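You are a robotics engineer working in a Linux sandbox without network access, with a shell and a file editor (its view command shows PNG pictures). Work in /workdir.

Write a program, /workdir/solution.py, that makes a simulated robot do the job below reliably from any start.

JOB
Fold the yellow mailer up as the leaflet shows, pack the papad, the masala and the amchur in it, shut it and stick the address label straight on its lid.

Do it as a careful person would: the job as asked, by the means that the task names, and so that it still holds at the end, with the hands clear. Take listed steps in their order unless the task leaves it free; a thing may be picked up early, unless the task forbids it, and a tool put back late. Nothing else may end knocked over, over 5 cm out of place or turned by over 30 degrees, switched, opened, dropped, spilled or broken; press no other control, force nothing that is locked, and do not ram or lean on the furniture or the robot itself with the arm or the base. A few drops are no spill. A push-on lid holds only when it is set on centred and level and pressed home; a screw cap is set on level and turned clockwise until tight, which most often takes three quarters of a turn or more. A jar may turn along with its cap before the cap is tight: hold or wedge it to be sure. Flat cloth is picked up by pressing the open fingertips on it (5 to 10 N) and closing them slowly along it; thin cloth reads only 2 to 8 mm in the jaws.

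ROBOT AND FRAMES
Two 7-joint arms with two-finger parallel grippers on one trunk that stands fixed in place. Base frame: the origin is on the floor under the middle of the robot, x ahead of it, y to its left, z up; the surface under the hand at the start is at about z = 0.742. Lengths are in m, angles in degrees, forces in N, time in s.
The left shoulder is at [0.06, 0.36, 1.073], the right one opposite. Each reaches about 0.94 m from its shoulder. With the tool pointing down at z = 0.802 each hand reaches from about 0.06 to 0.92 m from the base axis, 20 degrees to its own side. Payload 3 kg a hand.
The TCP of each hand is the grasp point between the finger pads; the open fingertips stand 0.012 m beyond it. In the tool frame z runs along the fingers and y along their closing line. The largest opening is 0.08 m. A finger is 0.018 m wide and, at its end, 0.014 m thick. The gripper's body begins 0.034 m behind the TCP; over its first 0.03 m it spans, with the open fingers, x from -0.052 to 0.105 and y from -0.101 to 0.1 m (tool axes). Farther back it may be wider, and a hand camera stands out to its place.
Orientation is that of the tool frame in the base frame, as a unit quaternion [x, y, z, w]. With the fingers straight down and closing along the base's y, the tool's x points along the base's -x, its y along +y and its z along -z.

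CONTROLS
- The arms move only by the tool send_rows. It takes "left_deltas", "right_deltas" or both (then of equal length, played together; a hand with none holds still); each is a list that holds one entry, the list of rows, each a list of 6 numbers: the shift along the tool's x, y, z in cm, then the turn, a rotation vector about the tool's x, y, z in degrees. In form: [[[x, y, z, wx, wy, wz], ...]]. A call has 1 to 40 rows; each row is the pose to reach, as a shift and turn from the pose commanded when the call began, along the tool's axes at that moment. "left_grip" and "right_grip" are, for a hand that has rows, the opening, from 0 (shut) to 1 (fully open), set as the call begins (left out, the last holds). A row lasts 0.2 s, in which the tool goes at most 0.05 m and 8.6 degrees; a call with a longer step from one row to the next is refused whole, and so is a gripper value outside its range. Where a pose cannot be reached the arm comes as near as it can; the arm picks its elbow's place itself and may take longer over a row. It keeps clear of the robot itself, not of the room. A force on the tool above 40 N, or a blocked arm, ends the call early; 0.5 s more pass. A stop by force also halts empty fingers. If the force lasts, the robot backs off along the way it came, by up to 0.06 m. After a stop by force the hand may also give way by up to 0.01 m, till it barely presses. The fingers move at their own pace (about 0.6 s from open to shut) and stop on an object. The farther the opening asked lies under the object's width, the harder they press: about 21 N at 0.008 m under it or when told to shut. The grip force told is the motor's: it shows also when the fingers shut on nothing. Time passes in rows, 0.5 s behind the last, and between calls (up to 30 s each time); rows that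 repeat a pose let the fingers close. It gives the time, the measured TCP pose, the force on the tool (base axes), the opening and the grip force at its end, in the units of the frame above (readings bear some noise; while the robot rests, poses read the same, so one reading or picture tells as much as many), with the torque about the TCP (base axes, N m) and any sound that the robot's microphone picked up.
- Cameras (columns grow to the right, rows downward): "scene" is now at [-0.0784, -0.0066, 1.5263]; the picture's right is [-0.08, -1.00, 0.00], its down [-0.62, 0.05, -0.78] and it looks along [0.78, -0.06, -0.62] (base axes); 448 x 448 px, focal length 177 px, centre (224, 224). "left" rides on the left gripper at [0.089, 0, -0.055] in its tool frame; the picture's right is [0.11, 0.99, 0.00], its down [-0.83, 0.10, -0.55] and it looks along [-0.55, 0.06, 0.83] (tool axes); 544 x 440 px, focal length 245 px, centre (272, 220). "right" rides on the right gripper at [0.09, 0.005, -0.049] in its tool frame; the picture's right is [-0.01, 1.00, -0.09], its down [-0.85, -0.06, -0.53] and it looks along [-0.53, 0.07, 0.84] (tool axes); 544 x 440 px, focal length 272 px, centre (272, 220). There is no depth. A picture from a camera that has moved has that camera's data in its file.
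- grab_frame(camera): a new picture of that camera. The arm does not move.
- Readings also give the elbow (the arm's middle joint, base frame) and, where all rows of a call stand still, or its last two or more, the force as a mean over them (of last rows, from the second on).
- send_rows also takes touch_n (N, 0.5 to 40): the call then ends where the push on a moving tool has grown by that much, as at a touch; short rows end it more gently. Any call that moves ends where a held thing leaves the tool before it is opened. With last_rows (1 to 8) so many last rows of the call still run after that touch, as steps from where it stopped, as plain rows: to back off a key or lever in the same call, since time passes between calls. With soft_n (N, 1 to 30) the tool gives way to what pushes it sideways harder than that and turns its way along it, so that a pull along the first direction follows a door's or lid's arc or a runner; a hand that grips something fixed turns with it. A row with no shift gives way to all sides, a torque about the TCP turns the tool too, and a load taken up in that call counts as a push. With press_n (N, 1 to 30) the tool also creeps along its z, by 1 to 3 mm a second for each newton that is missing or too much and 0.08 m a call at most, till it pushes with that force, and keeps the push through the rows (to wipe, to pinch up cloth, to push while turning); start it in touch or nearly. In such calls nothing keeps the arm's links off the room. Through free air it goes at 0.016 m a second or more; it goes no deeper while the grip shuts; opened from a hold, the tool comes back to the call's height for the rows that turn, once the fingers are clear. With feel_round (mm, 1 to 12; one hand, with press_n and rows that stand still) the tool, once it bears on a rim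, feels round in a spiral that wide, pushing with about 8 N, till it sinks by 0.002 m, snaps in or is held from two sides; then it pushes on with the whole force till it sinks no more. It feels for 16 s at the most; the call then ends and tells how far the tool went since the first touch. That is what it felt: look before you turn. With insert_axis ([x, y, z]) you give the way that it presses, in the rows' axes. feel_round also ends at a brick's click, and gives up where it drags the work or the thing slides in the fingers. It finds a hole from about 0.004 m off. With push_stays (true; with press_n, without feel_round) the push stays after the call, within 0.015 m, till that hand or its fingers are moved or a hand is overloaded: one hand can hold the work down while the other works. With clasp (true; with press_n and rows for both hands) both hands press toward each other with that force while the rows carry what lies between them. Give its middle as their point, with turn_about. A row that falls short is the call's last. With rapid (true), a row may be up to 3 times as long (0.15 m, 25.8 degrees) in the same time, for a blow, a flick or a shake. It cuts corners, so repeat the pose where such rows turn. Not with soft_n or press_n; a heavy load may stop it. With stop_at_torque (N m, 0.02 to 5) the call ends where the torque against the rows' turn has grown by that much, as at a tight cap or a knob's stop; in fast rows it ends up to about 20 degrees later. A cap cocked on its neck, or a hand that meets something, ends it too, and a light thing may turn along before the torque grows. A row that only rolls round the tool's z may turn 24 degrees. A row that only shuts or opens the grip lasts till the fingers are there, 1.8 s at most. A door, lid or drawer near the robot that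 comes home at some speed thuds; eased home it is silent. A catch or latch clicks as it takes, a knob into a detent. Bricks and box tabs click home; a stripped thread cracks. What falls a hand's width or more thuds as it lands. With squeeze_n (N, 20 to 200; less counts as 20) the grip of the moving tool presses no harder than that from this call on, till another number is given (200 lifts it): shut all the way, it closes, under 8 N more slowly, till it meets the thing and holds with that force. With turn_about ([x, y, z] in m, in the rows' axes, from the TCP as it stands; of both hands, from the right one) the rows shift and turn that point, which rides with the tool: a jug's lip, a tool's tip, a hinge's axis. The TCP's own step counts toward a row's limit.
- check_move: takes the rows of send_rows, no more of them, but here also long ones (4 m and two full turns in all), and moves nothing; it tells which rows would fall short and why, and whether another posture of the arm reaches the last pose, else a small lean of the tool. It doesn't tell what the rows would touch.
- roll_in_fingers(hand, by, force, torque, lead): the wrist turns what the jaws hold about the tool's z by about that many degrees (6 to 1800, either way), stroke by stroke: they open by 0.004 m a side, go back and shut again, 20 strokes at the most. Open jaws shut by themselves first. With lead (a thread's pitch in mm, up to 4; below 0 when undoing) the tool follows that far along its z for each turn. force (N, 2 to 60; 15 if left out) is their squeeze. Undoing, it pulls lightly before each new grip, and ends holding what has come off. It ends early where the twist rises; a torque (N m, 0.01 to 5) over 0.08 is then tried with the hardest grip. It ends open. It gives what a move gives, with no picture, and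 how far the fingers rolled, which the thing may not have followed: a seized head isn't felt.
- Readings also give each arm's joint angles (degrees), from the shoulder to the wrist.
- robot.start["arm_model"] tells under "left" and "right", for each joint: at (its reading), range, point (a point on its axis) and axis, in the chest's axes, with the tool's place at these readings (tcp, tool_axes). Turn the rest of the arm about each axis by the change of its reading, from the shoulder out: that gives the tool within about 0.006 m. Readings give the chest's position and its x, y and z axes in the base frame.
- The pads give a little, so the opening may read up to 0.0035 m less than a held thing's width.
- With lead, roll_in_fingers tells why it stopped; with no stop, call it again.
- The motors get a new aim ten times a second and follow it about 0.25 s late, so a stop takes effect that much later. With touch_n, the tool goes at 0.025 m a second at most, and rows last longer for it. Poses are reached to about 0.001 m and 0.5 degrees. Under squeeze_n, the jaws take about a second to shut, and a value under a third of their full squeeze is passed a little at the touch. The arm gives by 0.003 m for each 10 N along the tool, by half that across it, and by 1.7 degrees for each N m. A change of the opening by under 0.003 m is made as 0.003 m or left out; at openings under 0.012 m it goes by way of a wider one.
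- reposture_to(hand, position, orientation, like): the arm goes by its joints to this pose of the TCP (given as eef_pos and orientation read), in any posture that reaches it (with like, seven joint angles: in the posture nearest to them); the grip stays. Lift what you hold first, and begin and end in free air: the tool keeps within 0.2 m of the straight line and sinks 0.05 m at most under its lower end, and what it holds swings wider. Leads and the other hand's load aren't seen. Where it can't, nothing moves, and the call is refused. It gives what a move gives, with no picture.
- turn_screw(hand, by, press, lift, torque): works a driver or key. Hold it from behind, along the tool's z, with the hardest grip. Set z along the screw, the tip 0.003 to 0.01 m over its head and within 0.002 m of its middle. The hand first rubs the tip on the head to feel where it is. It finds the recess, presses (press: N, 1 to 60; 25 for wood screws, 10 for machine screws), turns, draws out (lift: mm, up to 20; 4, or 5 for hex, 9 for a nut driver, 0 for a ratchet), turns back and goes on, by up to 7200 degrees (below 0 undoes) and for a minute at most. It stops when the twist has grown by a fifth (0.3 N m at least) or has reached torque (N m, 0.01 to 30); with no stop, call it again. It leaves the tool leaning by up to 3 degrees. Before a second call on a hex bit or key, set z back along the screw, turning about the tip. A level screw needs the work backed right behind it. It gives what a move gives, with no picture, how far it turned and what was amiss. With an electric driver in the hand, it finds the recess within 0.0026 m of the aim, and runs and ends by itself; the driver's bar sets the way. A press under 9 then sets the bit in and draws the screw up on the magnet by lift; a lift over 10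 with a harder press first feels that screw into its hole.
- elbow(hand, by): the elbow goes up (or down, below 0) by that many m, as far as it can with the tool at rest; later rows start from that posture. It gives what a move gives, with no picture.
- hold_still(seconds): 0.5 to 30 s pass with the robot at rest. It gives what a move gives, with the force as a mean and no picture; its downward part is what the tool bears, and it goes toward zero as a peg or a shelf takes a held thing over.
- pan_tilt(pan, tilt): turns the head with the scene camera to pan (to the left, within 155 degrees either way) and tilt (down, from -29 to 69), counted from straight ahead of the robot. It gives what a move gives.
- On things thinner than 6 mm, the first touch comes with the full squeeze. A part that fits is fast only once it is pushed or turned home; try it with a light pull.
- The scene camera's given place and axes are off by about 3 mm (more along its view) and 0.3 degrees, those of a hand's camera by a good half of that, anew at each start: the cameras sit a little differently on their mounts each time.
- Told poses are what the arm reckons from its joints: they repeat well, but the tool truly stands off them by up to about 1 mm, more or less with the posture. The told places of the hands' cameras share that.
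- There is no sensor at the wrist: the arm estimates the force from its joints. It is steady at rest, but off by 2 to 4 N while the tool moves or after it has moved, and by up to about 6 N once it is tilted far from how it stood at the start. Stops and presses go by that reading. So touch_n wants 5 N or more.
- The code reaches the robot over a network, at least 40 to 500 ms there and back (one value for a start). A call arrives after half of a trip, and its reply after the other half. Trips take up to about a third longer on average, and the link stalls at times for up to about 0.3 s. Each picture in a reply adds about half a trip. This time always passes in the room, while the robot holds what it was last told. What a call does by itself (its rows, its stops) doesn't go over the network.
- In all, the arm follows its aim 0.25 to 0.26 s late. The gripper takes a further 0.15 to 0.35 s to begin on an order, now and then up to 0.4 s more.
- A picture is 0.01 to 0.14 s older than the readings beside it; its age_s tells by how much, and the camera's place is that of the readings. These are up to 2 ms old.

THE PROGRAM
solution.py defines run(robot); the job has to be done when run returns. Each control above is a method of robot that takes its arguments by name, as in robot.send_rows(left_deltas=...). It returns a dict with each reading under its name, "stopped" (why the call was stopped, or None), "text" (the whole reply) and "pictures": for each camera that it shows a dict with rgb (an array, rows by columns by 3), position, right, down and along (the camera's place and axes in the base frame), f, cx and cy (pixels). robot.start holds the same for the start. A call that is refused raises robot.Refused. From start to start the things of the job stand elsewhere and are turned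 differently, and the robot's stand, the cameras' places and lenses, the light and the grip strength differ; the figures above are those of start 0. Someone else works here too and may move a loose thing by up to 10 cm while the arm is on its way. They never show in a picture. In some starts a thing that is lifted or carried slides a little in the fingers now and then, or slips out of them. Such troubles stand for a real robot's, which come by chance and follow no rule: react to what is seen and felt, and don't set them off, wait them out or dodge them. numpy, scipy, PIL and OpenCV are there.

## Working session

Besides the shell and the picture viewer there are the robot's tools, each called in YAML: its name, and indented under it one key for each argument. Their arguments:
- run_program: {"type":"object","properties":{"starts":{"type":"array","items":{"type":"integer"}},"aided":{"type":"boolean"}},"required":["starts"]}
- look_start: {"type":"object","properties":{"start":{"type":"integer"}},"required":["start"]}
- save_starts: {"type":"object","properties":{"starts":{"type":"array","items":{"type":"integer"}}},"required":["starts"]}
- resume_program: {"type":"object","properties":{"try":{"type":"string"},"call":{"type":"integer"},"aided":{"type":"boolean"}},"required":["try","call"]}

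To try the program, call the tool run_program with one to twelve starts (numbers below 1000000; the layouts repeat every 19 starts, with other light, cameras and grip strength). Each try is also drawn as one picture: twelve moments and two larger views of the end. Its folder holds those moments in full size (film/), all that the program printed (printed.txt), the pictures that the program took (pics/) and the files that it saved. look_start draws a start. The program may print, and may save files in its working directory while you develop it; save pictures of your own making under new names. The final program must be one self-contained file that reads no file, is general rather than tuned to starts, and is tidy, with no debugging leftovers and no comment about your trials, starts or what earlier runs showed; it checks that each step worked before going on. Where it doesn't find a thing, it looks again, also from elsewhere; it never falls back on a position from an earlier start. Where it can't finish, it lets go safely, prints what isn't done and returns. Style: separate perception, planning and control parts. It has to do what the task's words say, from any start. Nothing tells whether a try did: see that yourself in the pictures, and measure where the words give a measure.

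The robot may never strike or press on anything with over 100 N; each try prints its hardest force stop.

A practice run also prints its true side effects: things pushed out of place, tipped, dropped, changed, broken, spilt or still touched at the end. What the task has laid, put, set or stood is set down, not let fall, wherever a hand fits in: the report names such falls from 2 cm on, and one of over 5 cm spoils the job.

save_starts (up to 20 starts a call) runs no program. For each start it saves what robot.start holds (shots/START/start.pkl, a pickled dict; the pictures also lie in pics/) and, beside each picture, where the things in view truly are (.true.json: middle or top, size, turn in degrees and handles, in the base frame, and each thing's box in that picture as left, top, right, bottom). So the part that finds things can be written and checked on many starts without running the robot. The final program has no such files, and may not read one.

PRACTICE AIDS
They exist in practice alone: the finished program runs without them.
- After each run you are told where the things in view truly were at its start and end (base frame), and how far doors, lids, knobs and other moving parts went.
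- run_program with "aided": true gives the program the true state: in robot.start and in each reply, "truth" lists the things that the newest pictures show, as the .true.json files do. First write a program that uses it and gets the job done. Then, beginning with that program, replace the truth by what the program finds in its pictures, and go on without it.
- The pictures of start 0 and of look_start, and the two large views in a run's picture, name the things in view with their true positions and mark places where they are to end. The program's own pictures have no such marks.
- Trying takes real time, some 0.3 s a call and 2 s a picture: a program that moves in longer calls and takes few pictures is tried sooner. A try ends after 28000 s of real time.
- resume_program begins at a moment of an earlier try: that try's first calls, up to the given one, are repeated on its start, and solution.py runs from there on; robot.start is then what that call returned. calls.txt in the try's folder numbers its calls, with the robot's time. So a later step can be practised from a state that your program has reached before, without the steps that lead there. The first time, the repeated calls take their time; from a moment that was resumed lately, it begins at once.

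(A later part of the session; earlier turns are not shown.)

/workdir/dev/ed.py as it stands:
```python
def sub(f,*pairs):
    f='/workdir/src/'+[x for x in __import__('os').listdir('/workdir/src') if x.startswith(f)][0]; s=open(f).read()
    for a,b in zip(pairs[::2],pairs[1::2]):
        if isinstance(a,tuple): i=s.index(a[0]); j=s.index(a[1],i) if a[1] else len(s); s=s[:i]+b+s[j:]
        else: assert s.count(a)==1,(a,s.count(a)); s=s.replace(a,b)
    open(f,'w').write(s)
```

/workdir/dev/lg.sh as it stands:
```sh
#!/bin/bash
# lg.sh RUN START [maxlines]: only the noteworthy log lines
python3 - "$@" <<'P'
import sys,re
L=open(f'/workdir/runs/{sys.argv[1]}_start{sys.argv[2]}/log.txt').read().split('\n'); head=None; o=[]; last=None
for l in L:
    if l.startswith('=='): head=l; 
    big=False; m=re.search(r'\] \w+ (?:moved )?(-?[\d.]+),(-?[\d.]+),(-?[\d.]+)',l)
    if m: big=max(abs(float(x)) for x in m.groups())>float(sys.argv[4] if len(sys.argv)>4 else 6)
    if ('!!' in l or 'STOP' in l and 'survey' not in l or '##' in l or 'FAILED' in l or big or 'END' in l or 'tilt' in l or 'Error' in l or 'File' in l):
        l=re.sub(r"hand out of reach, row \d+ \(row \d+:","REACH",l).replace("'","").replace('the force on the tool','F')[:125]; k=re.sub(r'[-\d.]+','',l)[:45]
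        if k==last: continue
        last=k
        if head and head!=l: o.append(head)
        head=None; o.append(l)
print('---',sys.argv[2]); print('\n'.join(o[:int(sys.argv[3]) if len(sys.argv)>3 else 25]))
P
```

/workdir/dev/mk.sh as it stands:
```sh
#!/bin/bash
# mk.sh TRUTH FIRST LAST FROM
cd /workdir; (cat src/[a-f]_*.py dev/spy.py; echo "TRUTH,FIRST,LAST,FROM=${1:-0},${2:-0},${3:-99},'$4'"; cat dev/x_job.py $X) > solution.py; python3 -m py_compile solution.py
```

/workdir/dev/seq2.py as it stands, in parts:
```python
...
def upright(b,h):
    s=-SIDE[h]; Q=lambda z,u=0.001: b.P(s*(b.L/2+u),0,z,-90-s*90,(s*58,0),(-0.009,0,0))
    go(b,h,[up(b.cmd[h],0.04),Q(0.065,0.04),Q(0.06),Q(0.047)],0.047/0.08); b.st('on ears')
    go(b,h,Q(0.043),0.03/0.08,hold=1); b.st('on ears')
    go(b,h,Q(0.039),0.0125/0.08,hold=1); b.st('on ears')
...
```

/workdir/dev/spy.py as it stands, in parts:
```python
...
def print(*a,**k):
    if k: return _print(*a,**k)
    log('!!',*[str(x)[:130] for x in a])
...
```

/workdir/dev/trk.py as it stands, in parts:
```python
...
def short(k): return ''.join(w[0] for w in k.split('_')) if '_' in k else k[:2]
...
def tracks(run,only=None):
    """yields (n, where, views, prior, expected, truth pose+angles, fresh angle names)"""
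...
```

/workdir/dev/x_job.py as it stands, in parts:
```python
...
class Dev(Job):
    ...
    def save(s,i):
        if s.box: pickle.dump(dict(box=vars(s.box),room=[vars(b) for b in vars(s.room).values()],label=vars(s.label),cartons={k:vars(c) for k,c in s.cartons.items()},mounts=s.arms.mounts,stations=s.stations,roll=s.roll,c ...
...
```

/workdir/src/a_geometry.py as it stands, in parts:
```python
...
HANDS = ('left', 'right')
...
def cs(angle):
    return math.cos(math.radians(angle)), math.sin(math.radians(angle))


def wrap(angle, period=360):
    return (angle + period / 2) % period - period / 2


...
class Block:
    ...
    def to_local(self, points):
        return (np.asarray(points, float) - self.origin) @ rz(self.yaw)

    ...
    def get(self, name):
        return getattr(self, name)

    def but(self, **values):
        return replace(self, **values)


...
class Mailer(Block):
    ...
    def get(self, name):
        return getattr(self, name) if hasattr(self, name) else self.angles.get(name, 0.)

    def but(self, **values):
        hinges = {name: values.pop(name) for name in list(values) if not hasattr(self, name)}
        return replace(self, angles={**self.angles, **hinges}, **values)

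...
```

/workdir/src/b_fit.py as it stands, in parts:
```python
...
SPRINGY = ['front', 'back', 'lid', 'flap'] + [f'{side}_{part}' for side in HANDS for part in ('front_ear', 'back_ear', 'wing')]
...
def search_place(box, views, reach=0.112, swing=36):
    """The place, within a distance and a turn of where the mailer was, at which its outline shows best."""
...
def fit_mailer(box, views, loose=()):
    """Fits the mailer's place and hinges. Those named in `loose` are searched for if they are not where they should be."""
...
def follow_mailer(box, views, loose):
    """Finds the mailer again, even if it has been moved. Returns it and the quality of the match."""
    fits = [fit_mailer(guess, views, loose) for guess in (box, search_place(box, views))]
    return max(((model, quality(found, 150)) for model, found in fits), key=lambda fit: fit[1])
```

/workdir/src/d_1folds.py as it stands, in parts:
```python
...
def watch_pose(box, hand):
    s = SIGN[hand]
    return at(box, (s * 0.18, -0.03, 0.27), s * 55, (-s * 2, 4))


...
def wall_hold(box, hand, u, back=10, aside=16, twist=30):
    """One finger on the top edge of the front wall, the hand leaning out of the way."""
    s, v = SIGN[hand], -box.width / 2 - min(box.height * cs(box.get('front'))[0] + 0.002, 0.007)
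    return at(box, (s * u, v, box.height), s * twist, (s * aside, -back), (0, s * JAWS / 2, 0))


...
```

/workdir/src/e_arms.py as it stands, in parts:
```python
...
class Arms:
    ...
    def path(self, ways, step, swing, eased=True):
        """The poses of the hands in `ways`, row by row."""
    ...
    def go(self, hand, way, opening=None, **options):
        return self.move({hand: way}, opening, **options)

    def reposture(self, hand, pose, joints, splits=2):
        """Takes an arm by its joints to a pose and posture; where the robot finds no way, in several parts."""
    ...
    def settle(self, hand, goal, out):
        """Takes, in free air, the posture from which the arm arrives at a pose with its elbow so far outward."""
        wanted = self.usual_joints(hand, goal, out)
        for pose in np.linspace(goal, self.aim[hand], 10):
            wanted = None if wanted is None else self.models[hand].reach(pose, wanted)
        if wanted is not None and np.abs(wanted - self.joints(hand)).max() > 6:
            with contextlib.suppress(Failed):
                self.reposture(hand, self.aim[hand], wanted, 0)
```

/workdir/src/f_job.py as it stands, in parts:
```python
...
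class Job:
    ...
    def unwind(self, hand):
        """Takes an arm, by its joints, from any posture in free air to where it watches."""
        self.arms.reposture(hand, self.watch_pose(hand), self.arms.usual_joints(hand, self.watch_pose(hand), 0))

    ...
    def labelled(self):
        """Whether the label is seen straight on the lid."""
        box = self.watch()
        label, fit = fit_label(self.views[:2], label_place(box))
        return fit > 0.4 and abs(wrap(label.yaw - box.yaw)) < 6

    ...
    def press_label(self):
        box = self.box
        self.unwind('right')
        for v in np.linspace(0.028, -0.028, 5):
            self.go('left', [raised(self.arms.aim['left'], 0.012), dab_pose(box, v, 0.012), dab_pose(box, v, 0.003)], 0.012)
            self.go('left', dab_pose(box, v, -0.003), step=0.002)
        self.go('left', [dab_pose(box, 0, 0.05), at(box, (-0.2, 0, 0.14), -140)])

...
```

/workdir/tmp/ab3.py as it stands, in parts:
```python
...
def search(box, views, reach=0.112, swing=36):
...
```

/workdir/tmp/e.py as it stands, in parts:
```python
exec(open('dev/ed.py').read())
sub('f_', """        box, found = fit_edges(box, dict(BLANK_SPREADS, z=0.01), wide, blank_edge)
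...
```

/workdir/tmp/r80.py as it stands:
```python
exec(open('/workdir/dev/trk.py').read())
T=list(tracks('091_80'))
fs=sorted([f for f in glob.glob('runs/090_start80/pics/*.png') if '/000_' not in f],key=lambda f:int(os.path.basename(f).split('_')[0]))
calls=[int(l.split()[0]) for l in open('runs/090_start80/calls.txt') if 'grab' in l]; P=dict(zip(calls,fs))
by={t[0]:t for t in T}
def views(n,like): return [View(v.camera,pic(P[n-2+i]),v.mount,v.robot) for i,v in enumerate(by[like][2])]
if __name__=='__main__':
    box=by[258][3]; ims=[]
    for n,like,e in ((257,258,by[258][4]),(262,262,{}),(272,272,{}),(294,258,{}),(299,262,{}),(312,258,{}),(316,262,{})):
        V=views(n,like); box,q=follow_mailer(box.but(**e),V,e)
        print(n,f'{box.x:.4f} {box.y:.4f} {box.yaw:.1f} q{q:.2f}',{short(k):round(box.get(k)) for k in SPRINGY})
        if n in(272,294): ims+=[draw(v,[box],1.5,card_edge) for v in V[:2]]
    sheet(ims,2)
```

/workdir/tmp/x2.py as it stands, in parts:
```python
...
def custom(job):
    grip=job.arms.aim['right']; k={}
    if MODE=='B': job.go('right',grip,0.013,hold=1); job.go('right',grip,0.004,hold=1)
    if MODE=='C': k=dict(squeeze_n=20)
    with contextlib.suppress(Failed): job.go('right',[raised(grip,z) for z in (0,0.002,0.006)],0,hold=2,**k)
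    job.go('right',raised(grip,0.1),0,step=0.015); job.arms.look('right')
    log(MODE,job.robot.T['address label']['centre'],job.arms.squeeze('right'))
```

```bash
cd /workdir && tail -32 runs/090_start87/calls.txt | tr '\n' ';'; echo; tail -32 runs/090_start88/calls.txt | tr '\n' ';'; echo; sed -n 175,265p src/a_geometry.py; sed -n '/def label_place/,$p' src/d_3pack.py
```

```text
558 1126.5 s grab_frame;559 1131.0 s send_rows;560 1136.0 s reposture_to;561 1138.6 s send_rows;562 1140.8 s send_rows;563 1143.8 s send_rows;564 1148.6 s reposture_to;565 1148.9 s grab_frame;566 1152.5 s send_rows;567 1158.1 s reposture_to;568 1162.6 s send_rows;569 1164.6 s send_rows;570 1164.9 s grab_frame;571 1165.3 s grab_frame;572 1165.7 s grab_frame;573 1168.7 s send_rows;574 1171.4 s send_rows;575 1173.0 s send_rows;576 1174.8 s send_rows;577 1177.8 s send_rows;578 1179.9 s send_rows;579 1182.3 s send_rows;580 1184.8 s reposture_to;581 1186.0 s send_rows;582 1189.1 s send_rows;583 1193.4 s send_rows;584 1197.8 s send_rows;585 1200.3 s send_rows;586 1201.3 s send_rows;587 1201.6 s grab_frame;588 1202.0 s grab_frame;589 1202.5 s grab_frame;
491 1082.7 s reposture_to;492 1083.0 s grab_frame;493 1086.1 s send_rows;494 1090.2 s reposture_to;495 1095.0 s send_rows;496 1097.1 s send_rows;497 1097.5 s grab_frame;498 1098.1 s grab_frame;499 1098.6 s grab_frame;500 1101.7 s send_rows;501 1104.4 s send_rows;502 1106.1 s send_rows;503 1108.0 s send_rows;504 1111.1 s send_rows;505 1113.4 s send_rows;506 1116.0 s send_rows;507 1120.0 s reposture_to;508 1121.9 s send_rows;509 1123.3 s send_rows;510 1125.0 s send_rows;511 1126.5 s send_rows;512 1128.2 s send_rows;513 1129.7 s send_rows;514 1131.4 s send_rows;515 1132.8 s send_rows;516 1134.5 s send_rows;517 1136.0 s send_rows;518 1139.7 s send_rows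;519 1143.0 s send_rows;520 1143.4 s grab_frame;521 1143.9 s grab_frame;522 1144.5 s grab_frame;
    length: float
    width: float
    height: float

    @property
    def origin(self):
        return np.array([self.x, self.y, self.z])

    def to_base(self, points):
        return np.asarray(points, float) @ rz(self.yaw).T + self.origin

    def to_local(self, points):
        return (np.asarray(points, float) - self.origin) @ rz(self.yaw)

    def corners(self, z=0.):
        return self.to_base(lift(SQUARE * (self.length, self.width), z))

    def gap(self, points):
        """How far points of the plane lie outside the footprint; negative inside."""
        out = np.abs((points[..., :2] - (self.x, self.y)) @ rz(self.yaw)[:2, :2]) - (self.length / 2, self.width / 2)
        return np.linalg.norm(np.maximum(out, 0), axis=-1) + np.minimum(out.max(-1), 0)

    def slabs(self):
        """Name -> (outline half way through the thickness, vector from there to one face)."""
        return {'body': (self.corners(self.height / 2), UP * self.height / 2)}

    def get(self, name):
        return getattr(self, name)

    def but(self, **values):
        return replace(self, **values)


@dataclass
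class Mailer(Block):
    """The mailer: its floor and its hinge angles. Its u axis points right, its v axis toward the lid."""
    angles: dict = field(default_factory=dict)

    def get(self, name):
        return getattr(self, name) if hasattr(self, name) else self.angles.get(name, 0.)

    def but(self, **values):
        hinges = {name: values.pop(name) for name in list(values) if not hasattr(self, name)}
        return replace(self, angles={**self.angles, **hinges}, **values)

    def pattern(self):
        """Panel name -> (parent, point on its hinge, direction away from it, outline) on the flat blank."""
        a, b, h = self.length / 2, self.width / 2, self.height
        wing, flap, ear = h - 0.0095, 0.9 * h - 0.002, 0.9 * b + 0.001
        e, w, f = a - 0.003, a - 0.0105, a - 0.0153
        v1, v2 = b + h, 3 * b + h - 0.002
        u1, u2, u3 = a + h, a + h + RIM, a + 2 * h + RIM - 0.002

        def band(u, low, high):
            return [(-u, low), (u, low), (u, high), (-u, high)]

        corner = [(f + 0.025 * (c - 1), v2 + flap + 0.025 * (s - 1)) for c, s in map(cs, (0, 22.5, 45, 67.5, 90))]
        panels = {
            'floor': (None, (0, 0), (1, 0), band(a, -b, b)),
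            'front': ('floor', (0, -b), (0, -1), band(e, 0.0004 - v1, -b)),
            'back': ('floor', (0, b), (0, 1), band(e, b, v1)),
            'lid': ('back', (0, v1), (0, 1), band(w, v1, v2)),
            'flap': ('lid', (0, v2), (0, 1), [(-f, v2), (f, v2)] + corner + [(-u, v) for u, v in corner[::-1]])}
        ear_shape = [(e, b + 0.002), (e + ear - 0.004, b + 0.0025), (e + ear, b + 0.0065), (e + ear, b + 0.69 * h),
                     (e + 0.47 * ear, v1 - 0.004), (e, v1 - 0.003)]
        curve = [(0, 0.003), (0.2, 0.005), (0.45, 0.012), (0.7, 0.024), (0.88, 0.036), (1, 0.047)]
        wing_shape = [(w + k * wing, v1 + d) for k, d in curve] + [(w + wing, v2 - 0.0075 - wing / 3), (w, v2 - 0.0075)]
        for side, s in SIGN.items():
            def add(name, parent, hinge, shape, t=1):
                panels[f'{side}_{name}'] = parent, (s * hinge, 0), (s, 0), [(s * u, t * v) for u, v in shape][::s * t]
            add('outer', 'floor', a, [(a, -b - 0.0015), (u1, -b - 0.0015), (u1, b + 0.0015), (a, b + 0.0015)])
            add('rim', side + '_outer', u1, [(u1, CARD - b), (u2, CARD - b), (u2, b - CARD), (u1, b - CARD)])
            add('inner', side + '_rim', u2, [(u2, CARD - b), (u3, 0.006 - b), (u3, b - 0.006), (u2, b - CARD)])
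            add('front_ear', 'front', e, ear_shape, -1)
            add('back_ear', 'back', e, ear_shape)
            add('wing', 'lid', w, wing_shape)
        return panels

    def carried_by(self, name):
        """A panel and all that hang on it."""
        return sum((self.carried_by(other) for other, (parent, *_) in self.pattern().items() if parent == name), [name])

    def slabs(self):
        placed, out = {None: (rz(self.yaw), self.origin)}, {}
        for name, (parent, at, away, outline) in self.pattern().items():
            axes, origin = placed[parent]
            at = np.array([*at, CARD / 2])
            fold = turn((self.get(name) * away[1], -self.get(name) * away[0], 0))
            axes, origin = placed[name] = axes @ fold, origin + axes @ (at - fold @ at)
            out[name] = lift(outline, CARD / 2) @ axes.T + origin, axes[:, 2] * CARD / 2
        return out
def label_place(box):
    return Block(*box.to_base((LABEL_U * box.length, 0, box.height + 0.001)), box.yaw, *LABEL_SIZE)


def label_leave_way(box, roll):
    """Draws the lower finger out from under the label."""
    return [label_pose(box, roll, v, z, 0.003) for v, z in ((-0.0245, 0.013), (-0.04, 0.013), (-0.06, 0.013), (-0.09, 0.16))]


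def dab_pose(box, v, z, lean=0):
    """The left hand's fingertips over the label."""
    return at(box, (LABEL_U * box.length, v, box.height + 0.002 + z), -160, (-0.22 * lean, lean))


def plan_posture(arm, way, obstacles):
    """The joint angles at the first pose from which an arm follows a way best: (cost, joints)."""
    best, tried = (math.inf, None), []
    for turned, swung, rolled, wound in itertools.product((-40, 0, 40), (-50, 0, 50), (-120, -40, 40, 120), (-130, 30)):
        joints = first = arm.reach(way[0], np.array([turned, 30., swung, 125, rolled, 55, wound]))
        if first is None or any(np.abs(first - other).max() < 15 for other in tried):
            continue
        tried.append(first)
        cost = 0
        for pose in way:
            joints = arm.reach(pose, joints)
            if joints is None:
                break
            margin = np.minimum(joints - arm.range[:, 0], arm.range[:, 1] - joints).min()
            gap = min(ball_gap(block, arm.balls(joints)) for block in obstacles)
            cost = max(cost, (shortfall(margin, 30) / 12) ** 2 + (shortfall(gap, 0.05) / 0.02) ** 2 + (joints[2] / 90) ** 2)
        else:
            best = min(best, (cost, first), key=lambda option: option[0])
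    return best


def turning_poses(box, change, height):
    """Both hands' poses, pressing on the rims of the side walls, as the shut box is turned on the spot."""
    return {hand: [at(box.but(yaw=box.yaw + angle), (s * box.length / 2, 0, box.height - 0.001 + height), s * 90, (s * 12, 0))
                   for angle in np.linspace(0, change, 8)] for hand, s in SIGN.items()}


def plan_laying(arm, box, room, roll):
    laying = label_lay_way(box, roll)
    return plan_posture(arm, [laying[0], laying[-1]] + label_leave_way(box, roll)[2:], (room.table, room.feeder, box))


def plan_turning(arm, box, room):
    """How far to turn the box for labelling: the wrist cannot point the fingers straight away from the shoulder."""
    return next((change for change in (0, -15, -25) if plan_laying(arm, box.but(yaw=box.yaw + change), room, 1)[0] < 3), -35)


def plan_label(arm, label, box, room):
    """Which way round the hand takes the label: (cost, roll, way for taking it, posture at the start of that way)."""
    plans = []
    for roll in (1, -1):
        extra, _ = plan_laying(arm, box, room, roll)
        for lean in (LABEL_LEAN, 42):
            way = label_pick_way(label, roll, lean)
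            cost, taking = plan_posture(arm, way, (room.table, room.feeder, box))
            plans.append((cost + extra + (LABEL_LEAN - lean) / 4, roll, way, taking))
    return min(plans, key=lambda plan: plan[0])
```

```bash
cd /workdir && python3 - <<'E'
exec(open('dev/ed.py').read())
sub('a_', '''    def pattern(self):
''','''    @property
    def front_rest(self):
        """The angle to which the creased front wall springs back; each side wall draws it more upright."""
        return (83, 88, 90)[sum(self.get(side + '_outer') > 80 for side in HANDS)]

    def pattern(self):
''')
sub('b_', '''    fits = [fit_mailer(guess, views, loose) for guess in (box, search_place(box, views))]
''','''    box = box.but(front=min(box.get('front'), box.front_rest))
    fits = [fit_mailer(guess, views, loose) for guess in (box, search_place(box, views))]
''')
sub('d_1', "cs(box.get('front'))[0]", "cs(box.front_rest)[0]")
sub('f_', '''        """Whether the label is seen straight on the lid."""''','''        """Whether the label has been pressed all over and is seen straight on the lid."""''',
 "return fit > 0.4 and abs(wrap(label.yaw - box.yaw)) < 6","return not self.troubled and fit > 0.4 and abs(wrap(label.yaw - box.yaw)) < 6",
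 '''        self.unwind('right')
        for v in''','''        with contextlib.suppress(Failed):
            self.unwind('right')
        self.go('right', self.watch_pose('right'))
        for v in''')
E
cat > tmp/r80b.py <<'E'
__name__='x'
exec(open('/workdir/tmp/r80.py').read())
box=by[258][3]
for n,like,e in ((257,258,by[258][4]),(262,262,{}),(272,272,{}),(294,258,{}),(299,262,{}),(312,258,{}),(316,262,{})):
    V=views(n,like); box,q=follow_mailer(box.but(**e),V,e)
    print(n,f'{box.x:.4f} {box.y:.4f} {box.yaw:.1f} q{q:.2f}',{short(k):round(box.get(k)) for k in SPRINGY})
for run in ('091_80','091_82','088_79'):
  for n,w,V,prior,e,t,A,TT in tracks(run):
    if 'front' in A and A['front']>60 and n<330:
        box,q=follow_mailer(prior.but(**e),V,e); print(run,n,w,A['front'],round(box.get('front')),f'q{q:.2f}',(box.to_local(t.origin)*1000).round(1)[:2])
E
OMP_NUM_THREADS=1 python3 tmp/r80b.py; grep -n "" runs/090_start91/calls.txt | sed -n 95,190p | cut -d: -f2 | sed 's/ s send_rows//; s/ s grab_frame/g/' | tr '\n' ';'
```

```text
257 0.5735 0.1010 -70.6 q0.69 {'fr': 82, 'ba': 82, 'li': 3, 'fl': -1, 'lfe': 81, 'lbe': 78, 'lw': 0, 'rfe': 81, 'rbe': 78, 'rw': 0}
262 0.5735 0.1010 -70.7 q0.69 {'fr': 83, 'ba': 82, 'li': 4, 'fl': 0, 'lfe': 80, 'lbe': 79, 'lw': 0, 'rfe': 80, 'rbe': 79, 'rw': 0}
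272 0.5734 0.1014 -70.7 q0.68 {'fr': 85, 'ba': 82, 'li': 3, 'fl': 0, 'lfe': 81, 'lbe': 79, 'lw': 1, 'rfe': 84, 'rbe': 80, 'rw': 0}
294 0.5711 0.0956 -72.8 q0.66 {'fr': 84, 'ba': 81, 'li': 3, 'fl': 0, 'lfe': 81, 'lbe': 77, 'lw': 0, 'rfe': 83, 'rbe': 77, 'rw': 0}
299 0.5712 0.0957 -72.9 q0.70 {'fr': 84, 'ba': 81, 'li': 4, 'fl': 0, 'lfe': 82, 'lbe': 78, 'lw': 0, 'rfe': 82, 'rbe': 79, 'rw': 0}
312 0.5711 0.0956 -72.8 q0.70 {'fr': 81, 'ba': 80, 'li': 3, 'fl': 0, 'lfe': 82, 'lbe': 77, 'lw': 0, 'rfe': 81, 'rbe': 76, 'rw': 0}
316 0.5711 0.0958 -72.9 q0.70 {'fr': 82, 'ba': 80, 'li': 4, 'fl': 0, 'lfe': 83, 'lbe': 78, 'lw': 0, 'rfe': 80, 'rbe': 78, 'rw': 0}
091_80 111 front 87.5 85 q0.71 [-1.1 -0.9]
091_80 131 back 83.7 81 q0.84 [-1.   0.5]
091_80 272 roll_side 84.6 85 q0.68 [-0.3  1. ]
091_82 115 front 86.8 84 q0.63 [-0.3  0. ]
091_82 129 ready/back 83.8 83 q0.81 [-0.1  0.4]
091_82 135 back 83.8 85 q0.75 [-0.8 -0.1]
091_82 250 roll_side 83.4 84 q0.66 [0.5 0.4]
088_79 85 front 87.7 84 q0.51 [ 0.4 -0.8]
088_79 99 ready/back 83.8 83 q0.83 [-0.1  0.5]
088_79 105 back 83.8 84 q0.71 [-0.4 -0.3]
088_79 223 roll_side 84.3 85 q0.64 [ 1.1 -0.4]
088_79 265 roll_side 90.7 91 q0.65 [-0.5 -0. ]
088_79 307 pack 90.6 90 q0.65 [ 0.2 -0.9]
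95 196.1g;96 200.7;97 202.8;98 204.5;99 206.6;100 208.5;101 209.7 s pan_tilt;102 212.6;103 212.7g;104 213.0g;105 213.3g;106 218.2;107 220.3;108 222.0;109 223.3;110 225.2;111 226.4 s pan_tilt;112 229.5;113 229.7g;114 229.9g;115 230.2g;116 234.5 s reposture_to;117 236.6;118 236.8g;119 237.1g;120 237.3g;121 241.7;122 245.4;123 247.7;124 248.6;125 249.7;126 251.3;127 252.2;128 253.3;129 254.4;130 256.6;131 258.4;132 259.5;133 260.5;134 261.4;135 262.2;136 263.1;137 264.0;138 264.9;139 265.8;140 266.7;141 267.6;142 268.5;143 270.0;144 271.1;145 271.3g;146 271.6g;147 271.9g;148 275.8;149 278.3;150 281.0;151 283.7;152 285.4;153 285.6g;154 285.8g;155 286.1g;156 293.8 s reposture_to;157 295.3 s reposture_to;158 297.6;159 297.8g;160 298.1g;161 298.4g;162 302.8;163 306.5;164 308.8;165 309.7;166 311.0;167 314.3;168 315.8;169 317.7;170 319.6;171 320.8;172 321.0g;173 321.3g;174 321.6g;175 323.9;176 326.2;177 327.1;178 328.2;179 329.7;180 334.0;181 334.2g;182 334.5g;183 334.7g;184 338.4;185 350.1 s hold_still;186 352.8;187 354.7;188 356.4;189 359.3;190 359.5g;
```

```bash
cd /workdir && cat runs/08[28]_*/log.txt | grep -E '^\[[0-9]+\] \w+ .* q[01]\.' | python3 -c "
import sys,re,collections,numpy as np
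S=collections.defaultdict(list)
for l in sys.stdin:
    S[l.split()[1]+(' fr' if l.split()[1]=='fold_front' and 'fr=' in l else '')].append(float(re.search(r' q([\d.]+)',l).group(1)))
for k,v in S.items(): print(k,len(v),np.sort(v)[:5],np.median(v))
"; grep fold_front runs/088_start79/log.txt; python3 - <<'E'
from PIL import Image
import glob,os
d='runs/090_start91'
fs=sorted([f for f in glob.glob(d+'/pics/*.png') if '/000_' not in f],key=lambda f:int(os.path.basename(f).split('_')[0]))
P=dict(zip([int(l.split()[0]) for l in open(d+'/calls.txt') if 'grab' in l],fs))
im=Image.new('RGB',(544*3,440*2))
for i,n in enumerate((145,146,147,172,173,174)):
    p=Image.open(P[n]).convert('RGB'); im.paste(p if 'scene' in P[n] else p.rotate(180),(544*(i%3),440*(i//3)))
im.save('tmp/a.png')
E
```

```text
watch 403 [0.56 0.57 0.58 0.58 0.59] 0.75
ready 306 [0.55 0.55 0.56 0.58 0.58] 0.73
fold_front fr 19 [0.78 0.81 0.81 0.83 0.86] 0.88
fold_front 19 [0.52 0.67 0.68 0.69 0.7 ] 0.73
fold_back 38 [0.66 0.68 0.69 0.7  0.7 ] 0.765
roll_side 39 [0.64 0.64 0.65 0.66 0.66] 0.71
pack 57 [0.63 0.63 0.64 0.65 0.65] 0.73
fold_wing 38 [0.6  0.62 0.63 0.63 0.64] 0.69
fold_flap 21 [0.56 0.58 0.6  0.6  0.61] 0.64
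lay_label 18 [0.55 0.58 0.58 0.58 0.58] 0.625
== 3 @56 t=103 fold_front
[76] fold_front 0.7,-0.1,-0.1 q0.88 fr=12/12
[85] fold_front 0.5,-0.9,-0.7 q0.52 rfe=0/-4
```

View /workdir/tmp/a.png

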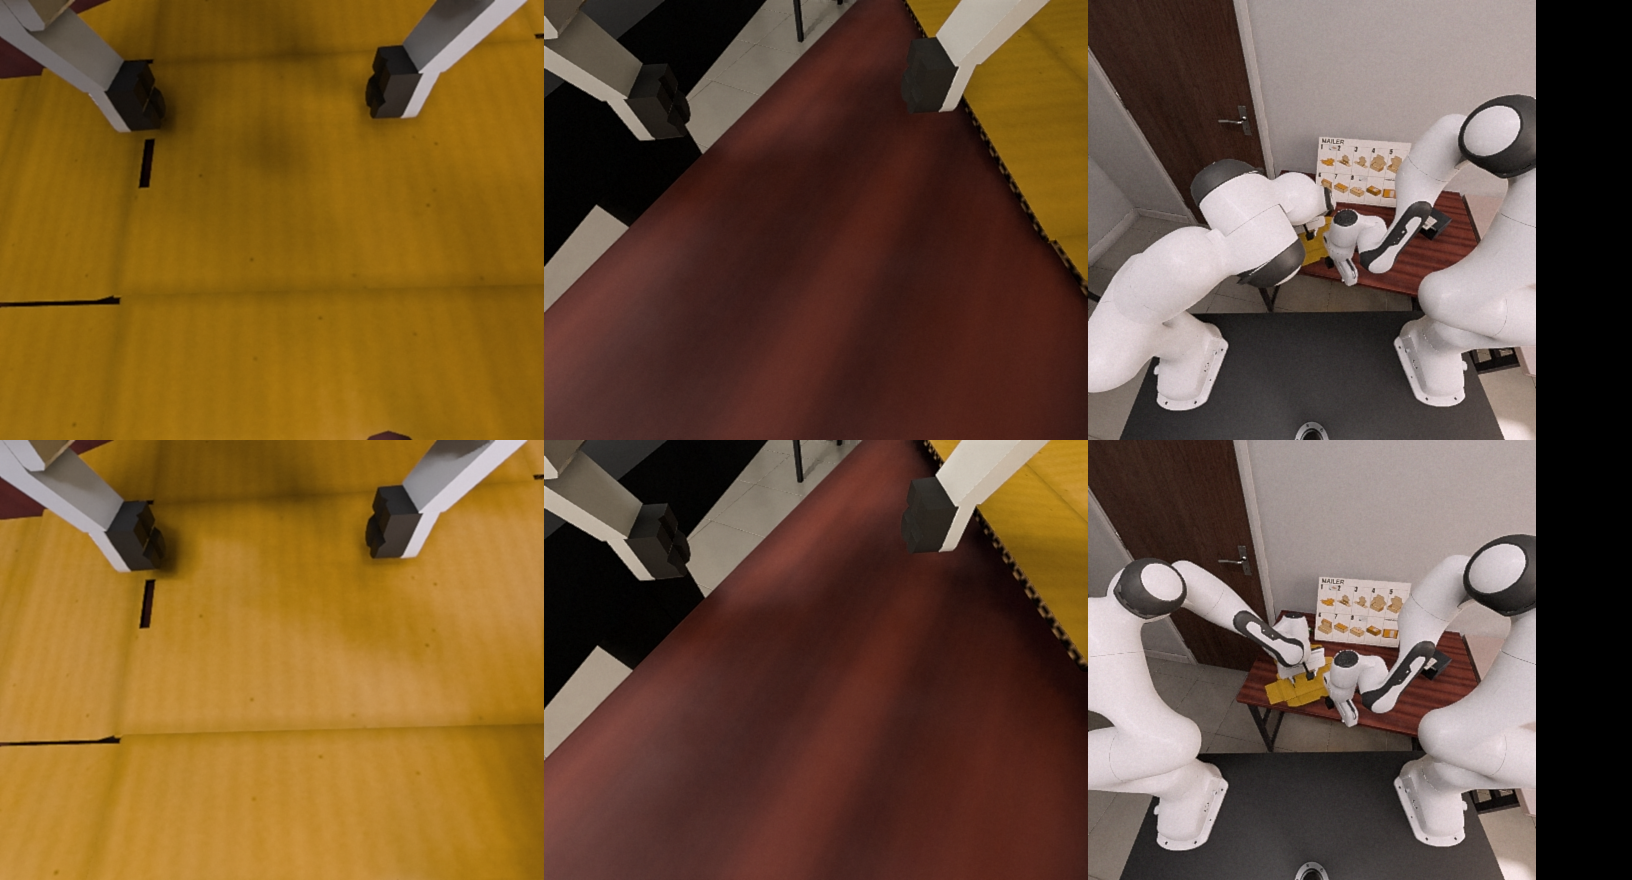

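```bash
cd /workdir && python3 - <<'E'
exec(open('dev/ed.py').read())
sub('e_', "self.reposture(hand, self.aim[hand], wanted, 0)", "self.reposture(hand, self.aim[hand], wanted)")
E
OMP_NUM_THREADS=1 python3 dev/dry2.py 3 2>&1 | tail -4 | cut -c1-250; dev/mk.sh 0 0 99; cat dev/spy.py | head -50
```

```text
3 [0.51, 0.05, -85.0] ear: l j6 0@4, l REACH -12@4

# ---- development only
import json, pickle, sys
def log(*a):
    with open('log.txt', 'a') as f: print(*a, file=f)
_print=print
def print(*a,**k):
    if k: return _print(*a,**k)
    log('!!',*[str(x)[:130] for x in a])
class Spy:
    def __init__(s, robot):
        s.r = robot; s.start = robot.start; s.Refused = robot.Refused; s.n = 0; s.T = {}; s.see(s.start)
    def see(s, r):
        s.fresh = set()
        for t in r.get('truth', []):
            k = t['name'].replace('yellow mailer ', ''); s.T[k] = {**t, 'n': s.n}; s.fresh.add(k)
    def __getattr__(s, name):
        def call(**k):
            s.n += 1; r = getattr(s.r, name)(**k); s.see(r)
            f = sys._getframe(1); where = []
            while f and f.f_code.co_name != 'run':
                if f.f_code.co_name not in ('move', 'go', 'look', '<listcomp>', 'nudge', 'jaws', 'attempt'): where.append(f'{f.f_code.co_name}+{f.f_lineno-f.f_code.co_firstlineno}')
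                f = f.f_back
            with open('raw.jsonl', 'a') as f: f.write(json.dumps({'n': s.n, 'call': name, 'where': where, **{a: v for a, v in r.items() if a not in ('pictures', 'text')}}) + '\n')
            if r.get('stopped'): log(f'[{s.n}] STOP', where[:2], r['stopped'][8:75])
            for a, v in r.items():
                if 'out of reach' in a or a in ('heard',): log(f'[{s.n}] ##', where[:2], a[:24], str(v)[:150])
            return r
        return call
    def block(s, name):
        t = s.T[name]; return Block(*t['centre'][:2], t['foot_top_z'][0], t['yaw'], *t['size'])
```

run_program:
  starts: [87,91,92,93,94,95,96,97,98,99,100,101]
  aided: true

```text
start 87: the simulator could not run this start; take another

start 91: the simulator could not run this start; take another

start 92: the simulator could not run this start; take another

start 93: the simulator could not run this start; take another

start 94: the simulator could not run this start; take another

start 95: the simulator could not run this start; take another

start 96: the simulator could not run this start; take another

start 97: the simulator could not run this start; take another

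start 98: the simulator could not run this start; take another

start 99: the simulator could not run this start; take another

start 100: the simulator could not run this start; take another

start 101: the simulator could not run this start; take another
```

```bash
cd /workdir; ls runs | tail -16; ls runs/092_start92 2>/dev/null; tail -3 runs/092_start92/log.txt runs/092_start92/calls.txt 2>/dev/null; df -h /workdir | tail -1; du -sh runs; python3 -m py_compile solution.py && grep -n "^TRUTH" solution.py; diff -r src src_bak_090
```

```text
090_start90
090_start91
091_start80
091_start82
092_start100
092_start101
092_start87
092_start91
092_start92
092_start93
092_start94
092_start95
092_start96
092_start97
092_start98
092_start99
log.txt
pics
printed.txt
raw.jsonl
solution.py
state1.pkl
state10.pkl
state11.pkl
state2.pkl
state3.pkl
state4.pkl
state5.pkl
state6.pkl
state7.pkl
state8.pkl
state9.pkl
tracks.pkl
/dev/vda        252G  9.3G   72G  12% /
7.5G	runs
2280:TRUTH,FIRST,LAST,FROM=0,0,99,''
diff -r src/a_geometry.py src_bak_090/a_geometry.py
220,224d219
<     @property
<     def front_rest(self):
<         """The angle to which the creased front wall springs back; each side wall draws it more upright."""
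<         return (83, 88, 90)[sum(self.get(side + '_outer') > 80 for side in HANDS)]
< 
diff -r src/b_fit.py src_bak_090/b_fit.py
293d292
<     box = box.but(front=min(box.get('front'), box.front_rest))
diff -r src/d_1folds.py src_bak_090/d_1folds.py
68c68
<     s, v = SIGN[hand], -box.width / 2 - min(box.height * cs(box.front_rest)[0] + 0.002, 0.007)
---
>     s, v = SIGN[hand], -box.width / 2 - min(box.height * cs(box.get('front'))[0] + 0.002, 0.007)
diff -r src/e_arms.py src_bak_090/e_arms.py
166c166
<                 self.reposture(hand, self.aim[hand], wanted)
---
>                 self.reposture(hand, self.aim[hand], wanted, 0)
diff -r src/f_job.py src_bak_090/f_job.py
199c199
<         """Whether the label has been pressed all over and is seen straight on the lid."""
---
>         """Whether the label is seen straight on the lid."""
202c202
<         return not self.troubled and fit > 0.4 and abs(wrap(label.yaw - box.yaw)) < 6
---
>         return fit > 0.4 and abs(wrap(label.yaw - box.yaw)) < 6
595,597c595
<         with contextlib.suppress(Failed):
<             self.unwind('right')
<         self.go('right', self.watch_pose('right'))
---
>         self.unwind('right')
```

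```bash
cd /workdir && for s in 87 91 92 93 94 95 96 97 98 99 100 101; do dev/lg.sh 092 $s 8 | grep -v "heard click"; echo "   last: $(grep '^==' runs/092_start$s/log.txt | tail -n1) | $(stat -c %y runs/092_start$s/raw.jsonl | cut -c12-19) | $(tail -n2 runs/092_start$s/printed.txt | cut -c1-150)"; done
```

```text
--- 87
== 10 @270 t=593 roll_side
   last: == 11 @311 t=666 roll_side | 20:52:00 | 
--- 91
== 10 @279 t=589 roll_side
   last: == 10 @279 t=589 roll_side | 20:52:01 | 
--- 92
== 10 @231 t=478 roll_side
   last: == 11 @273 t=547 roll_side | 20:52:01 | 
--- 93
== 2 @68 t=130 drag
[78] STOP [slide+11, drag+9] in row 18 (right hand): F passed its limit at 4
!! While trying to slide the mailer into reach: the mailer does not slide into place
[155] STOP [slide+11, drag+9] in row 6 (right hand): F passed its limit at 45
   last: == 10 @323 t=622 roll_side | 20:52:01 | 
--- 94
== 10 @242 t=490 roll_side
[268] STOP [push+4, lock+13] in row 5 (right hand): F passed its limit at 40
[270] STOP [push+4, lock+13] in row 3 (left hand): the held thing left the tool; the commanded p
[273] STOP [push+4, lock+13] in row 1 (left hand): F passed its limit at 40 
   last: == 11 @285 t=559 roll_side | 20:51:58 | 
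--- 95
== 10 @247 t=515 roll_side
[273] STOP [roll_side+18] in row 2 (left hand): the held thing left the tool; the commanded p
   last: == 11 @295 t=595 roll_side | 20:51:59 | 
--- 96
== 10 @235 t=529 roll_side
   last: == 11 @277 t=604 roll_side | 20:51:59 | 
--- 97
== 10 @232 t=447 roll_side
== 11 @272 t=507 roll_side
[302] STOP [push+4, lock+13] in row 4 (right hand): the held thing left the tool; the commanded 
   last: == 14 @368 t=654 pack | 20:51:59 | 
--- 98
== 10 @210 t=470 roll_side
== 11 @250 t=538 roll_side
[281] STOP [push+4, lock+13] in row 4 (right hand): the held thing left the tool; the commanded 
   last: == 12 @291 t=609 pack | 20:52:01 | 
--- 99
== 10 @263 t=508 roll_side
   last: == 11 @308 t=579 roll_side | 20:51:57 | 
--- 100
== 10 @247 t=508 roll_side
== 11 @287 t=572 roll_side
[318] STOP [push+4, lock+13] in row 4 (right hand): the held thing left the tool; the commanded 
   last: == 12 @328 t=639 pack | 20:52:01 | 
--- 101
== 1 @26 t=48 make_room
[28] ## [find_carton+5, free_carton+2] right REACH the arm would meet the other arm; short by 0.01 m and 1.0 degrees)
== 10 @211 t=459 roll_side
!! While trying to roll the left wall over: found nothing to hold down
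[250] STOP [roll_side+16] in row 4 (left hand): the held thing left the tool; the commanded p
== 11 @271 t=556 roll_side
[309] STOP [push+4, lock+16] in row 7 (right hand): the held thing left the tool; the commanded 
   last: == 12 @323 t=650 pack | 20:51:55 | 
```

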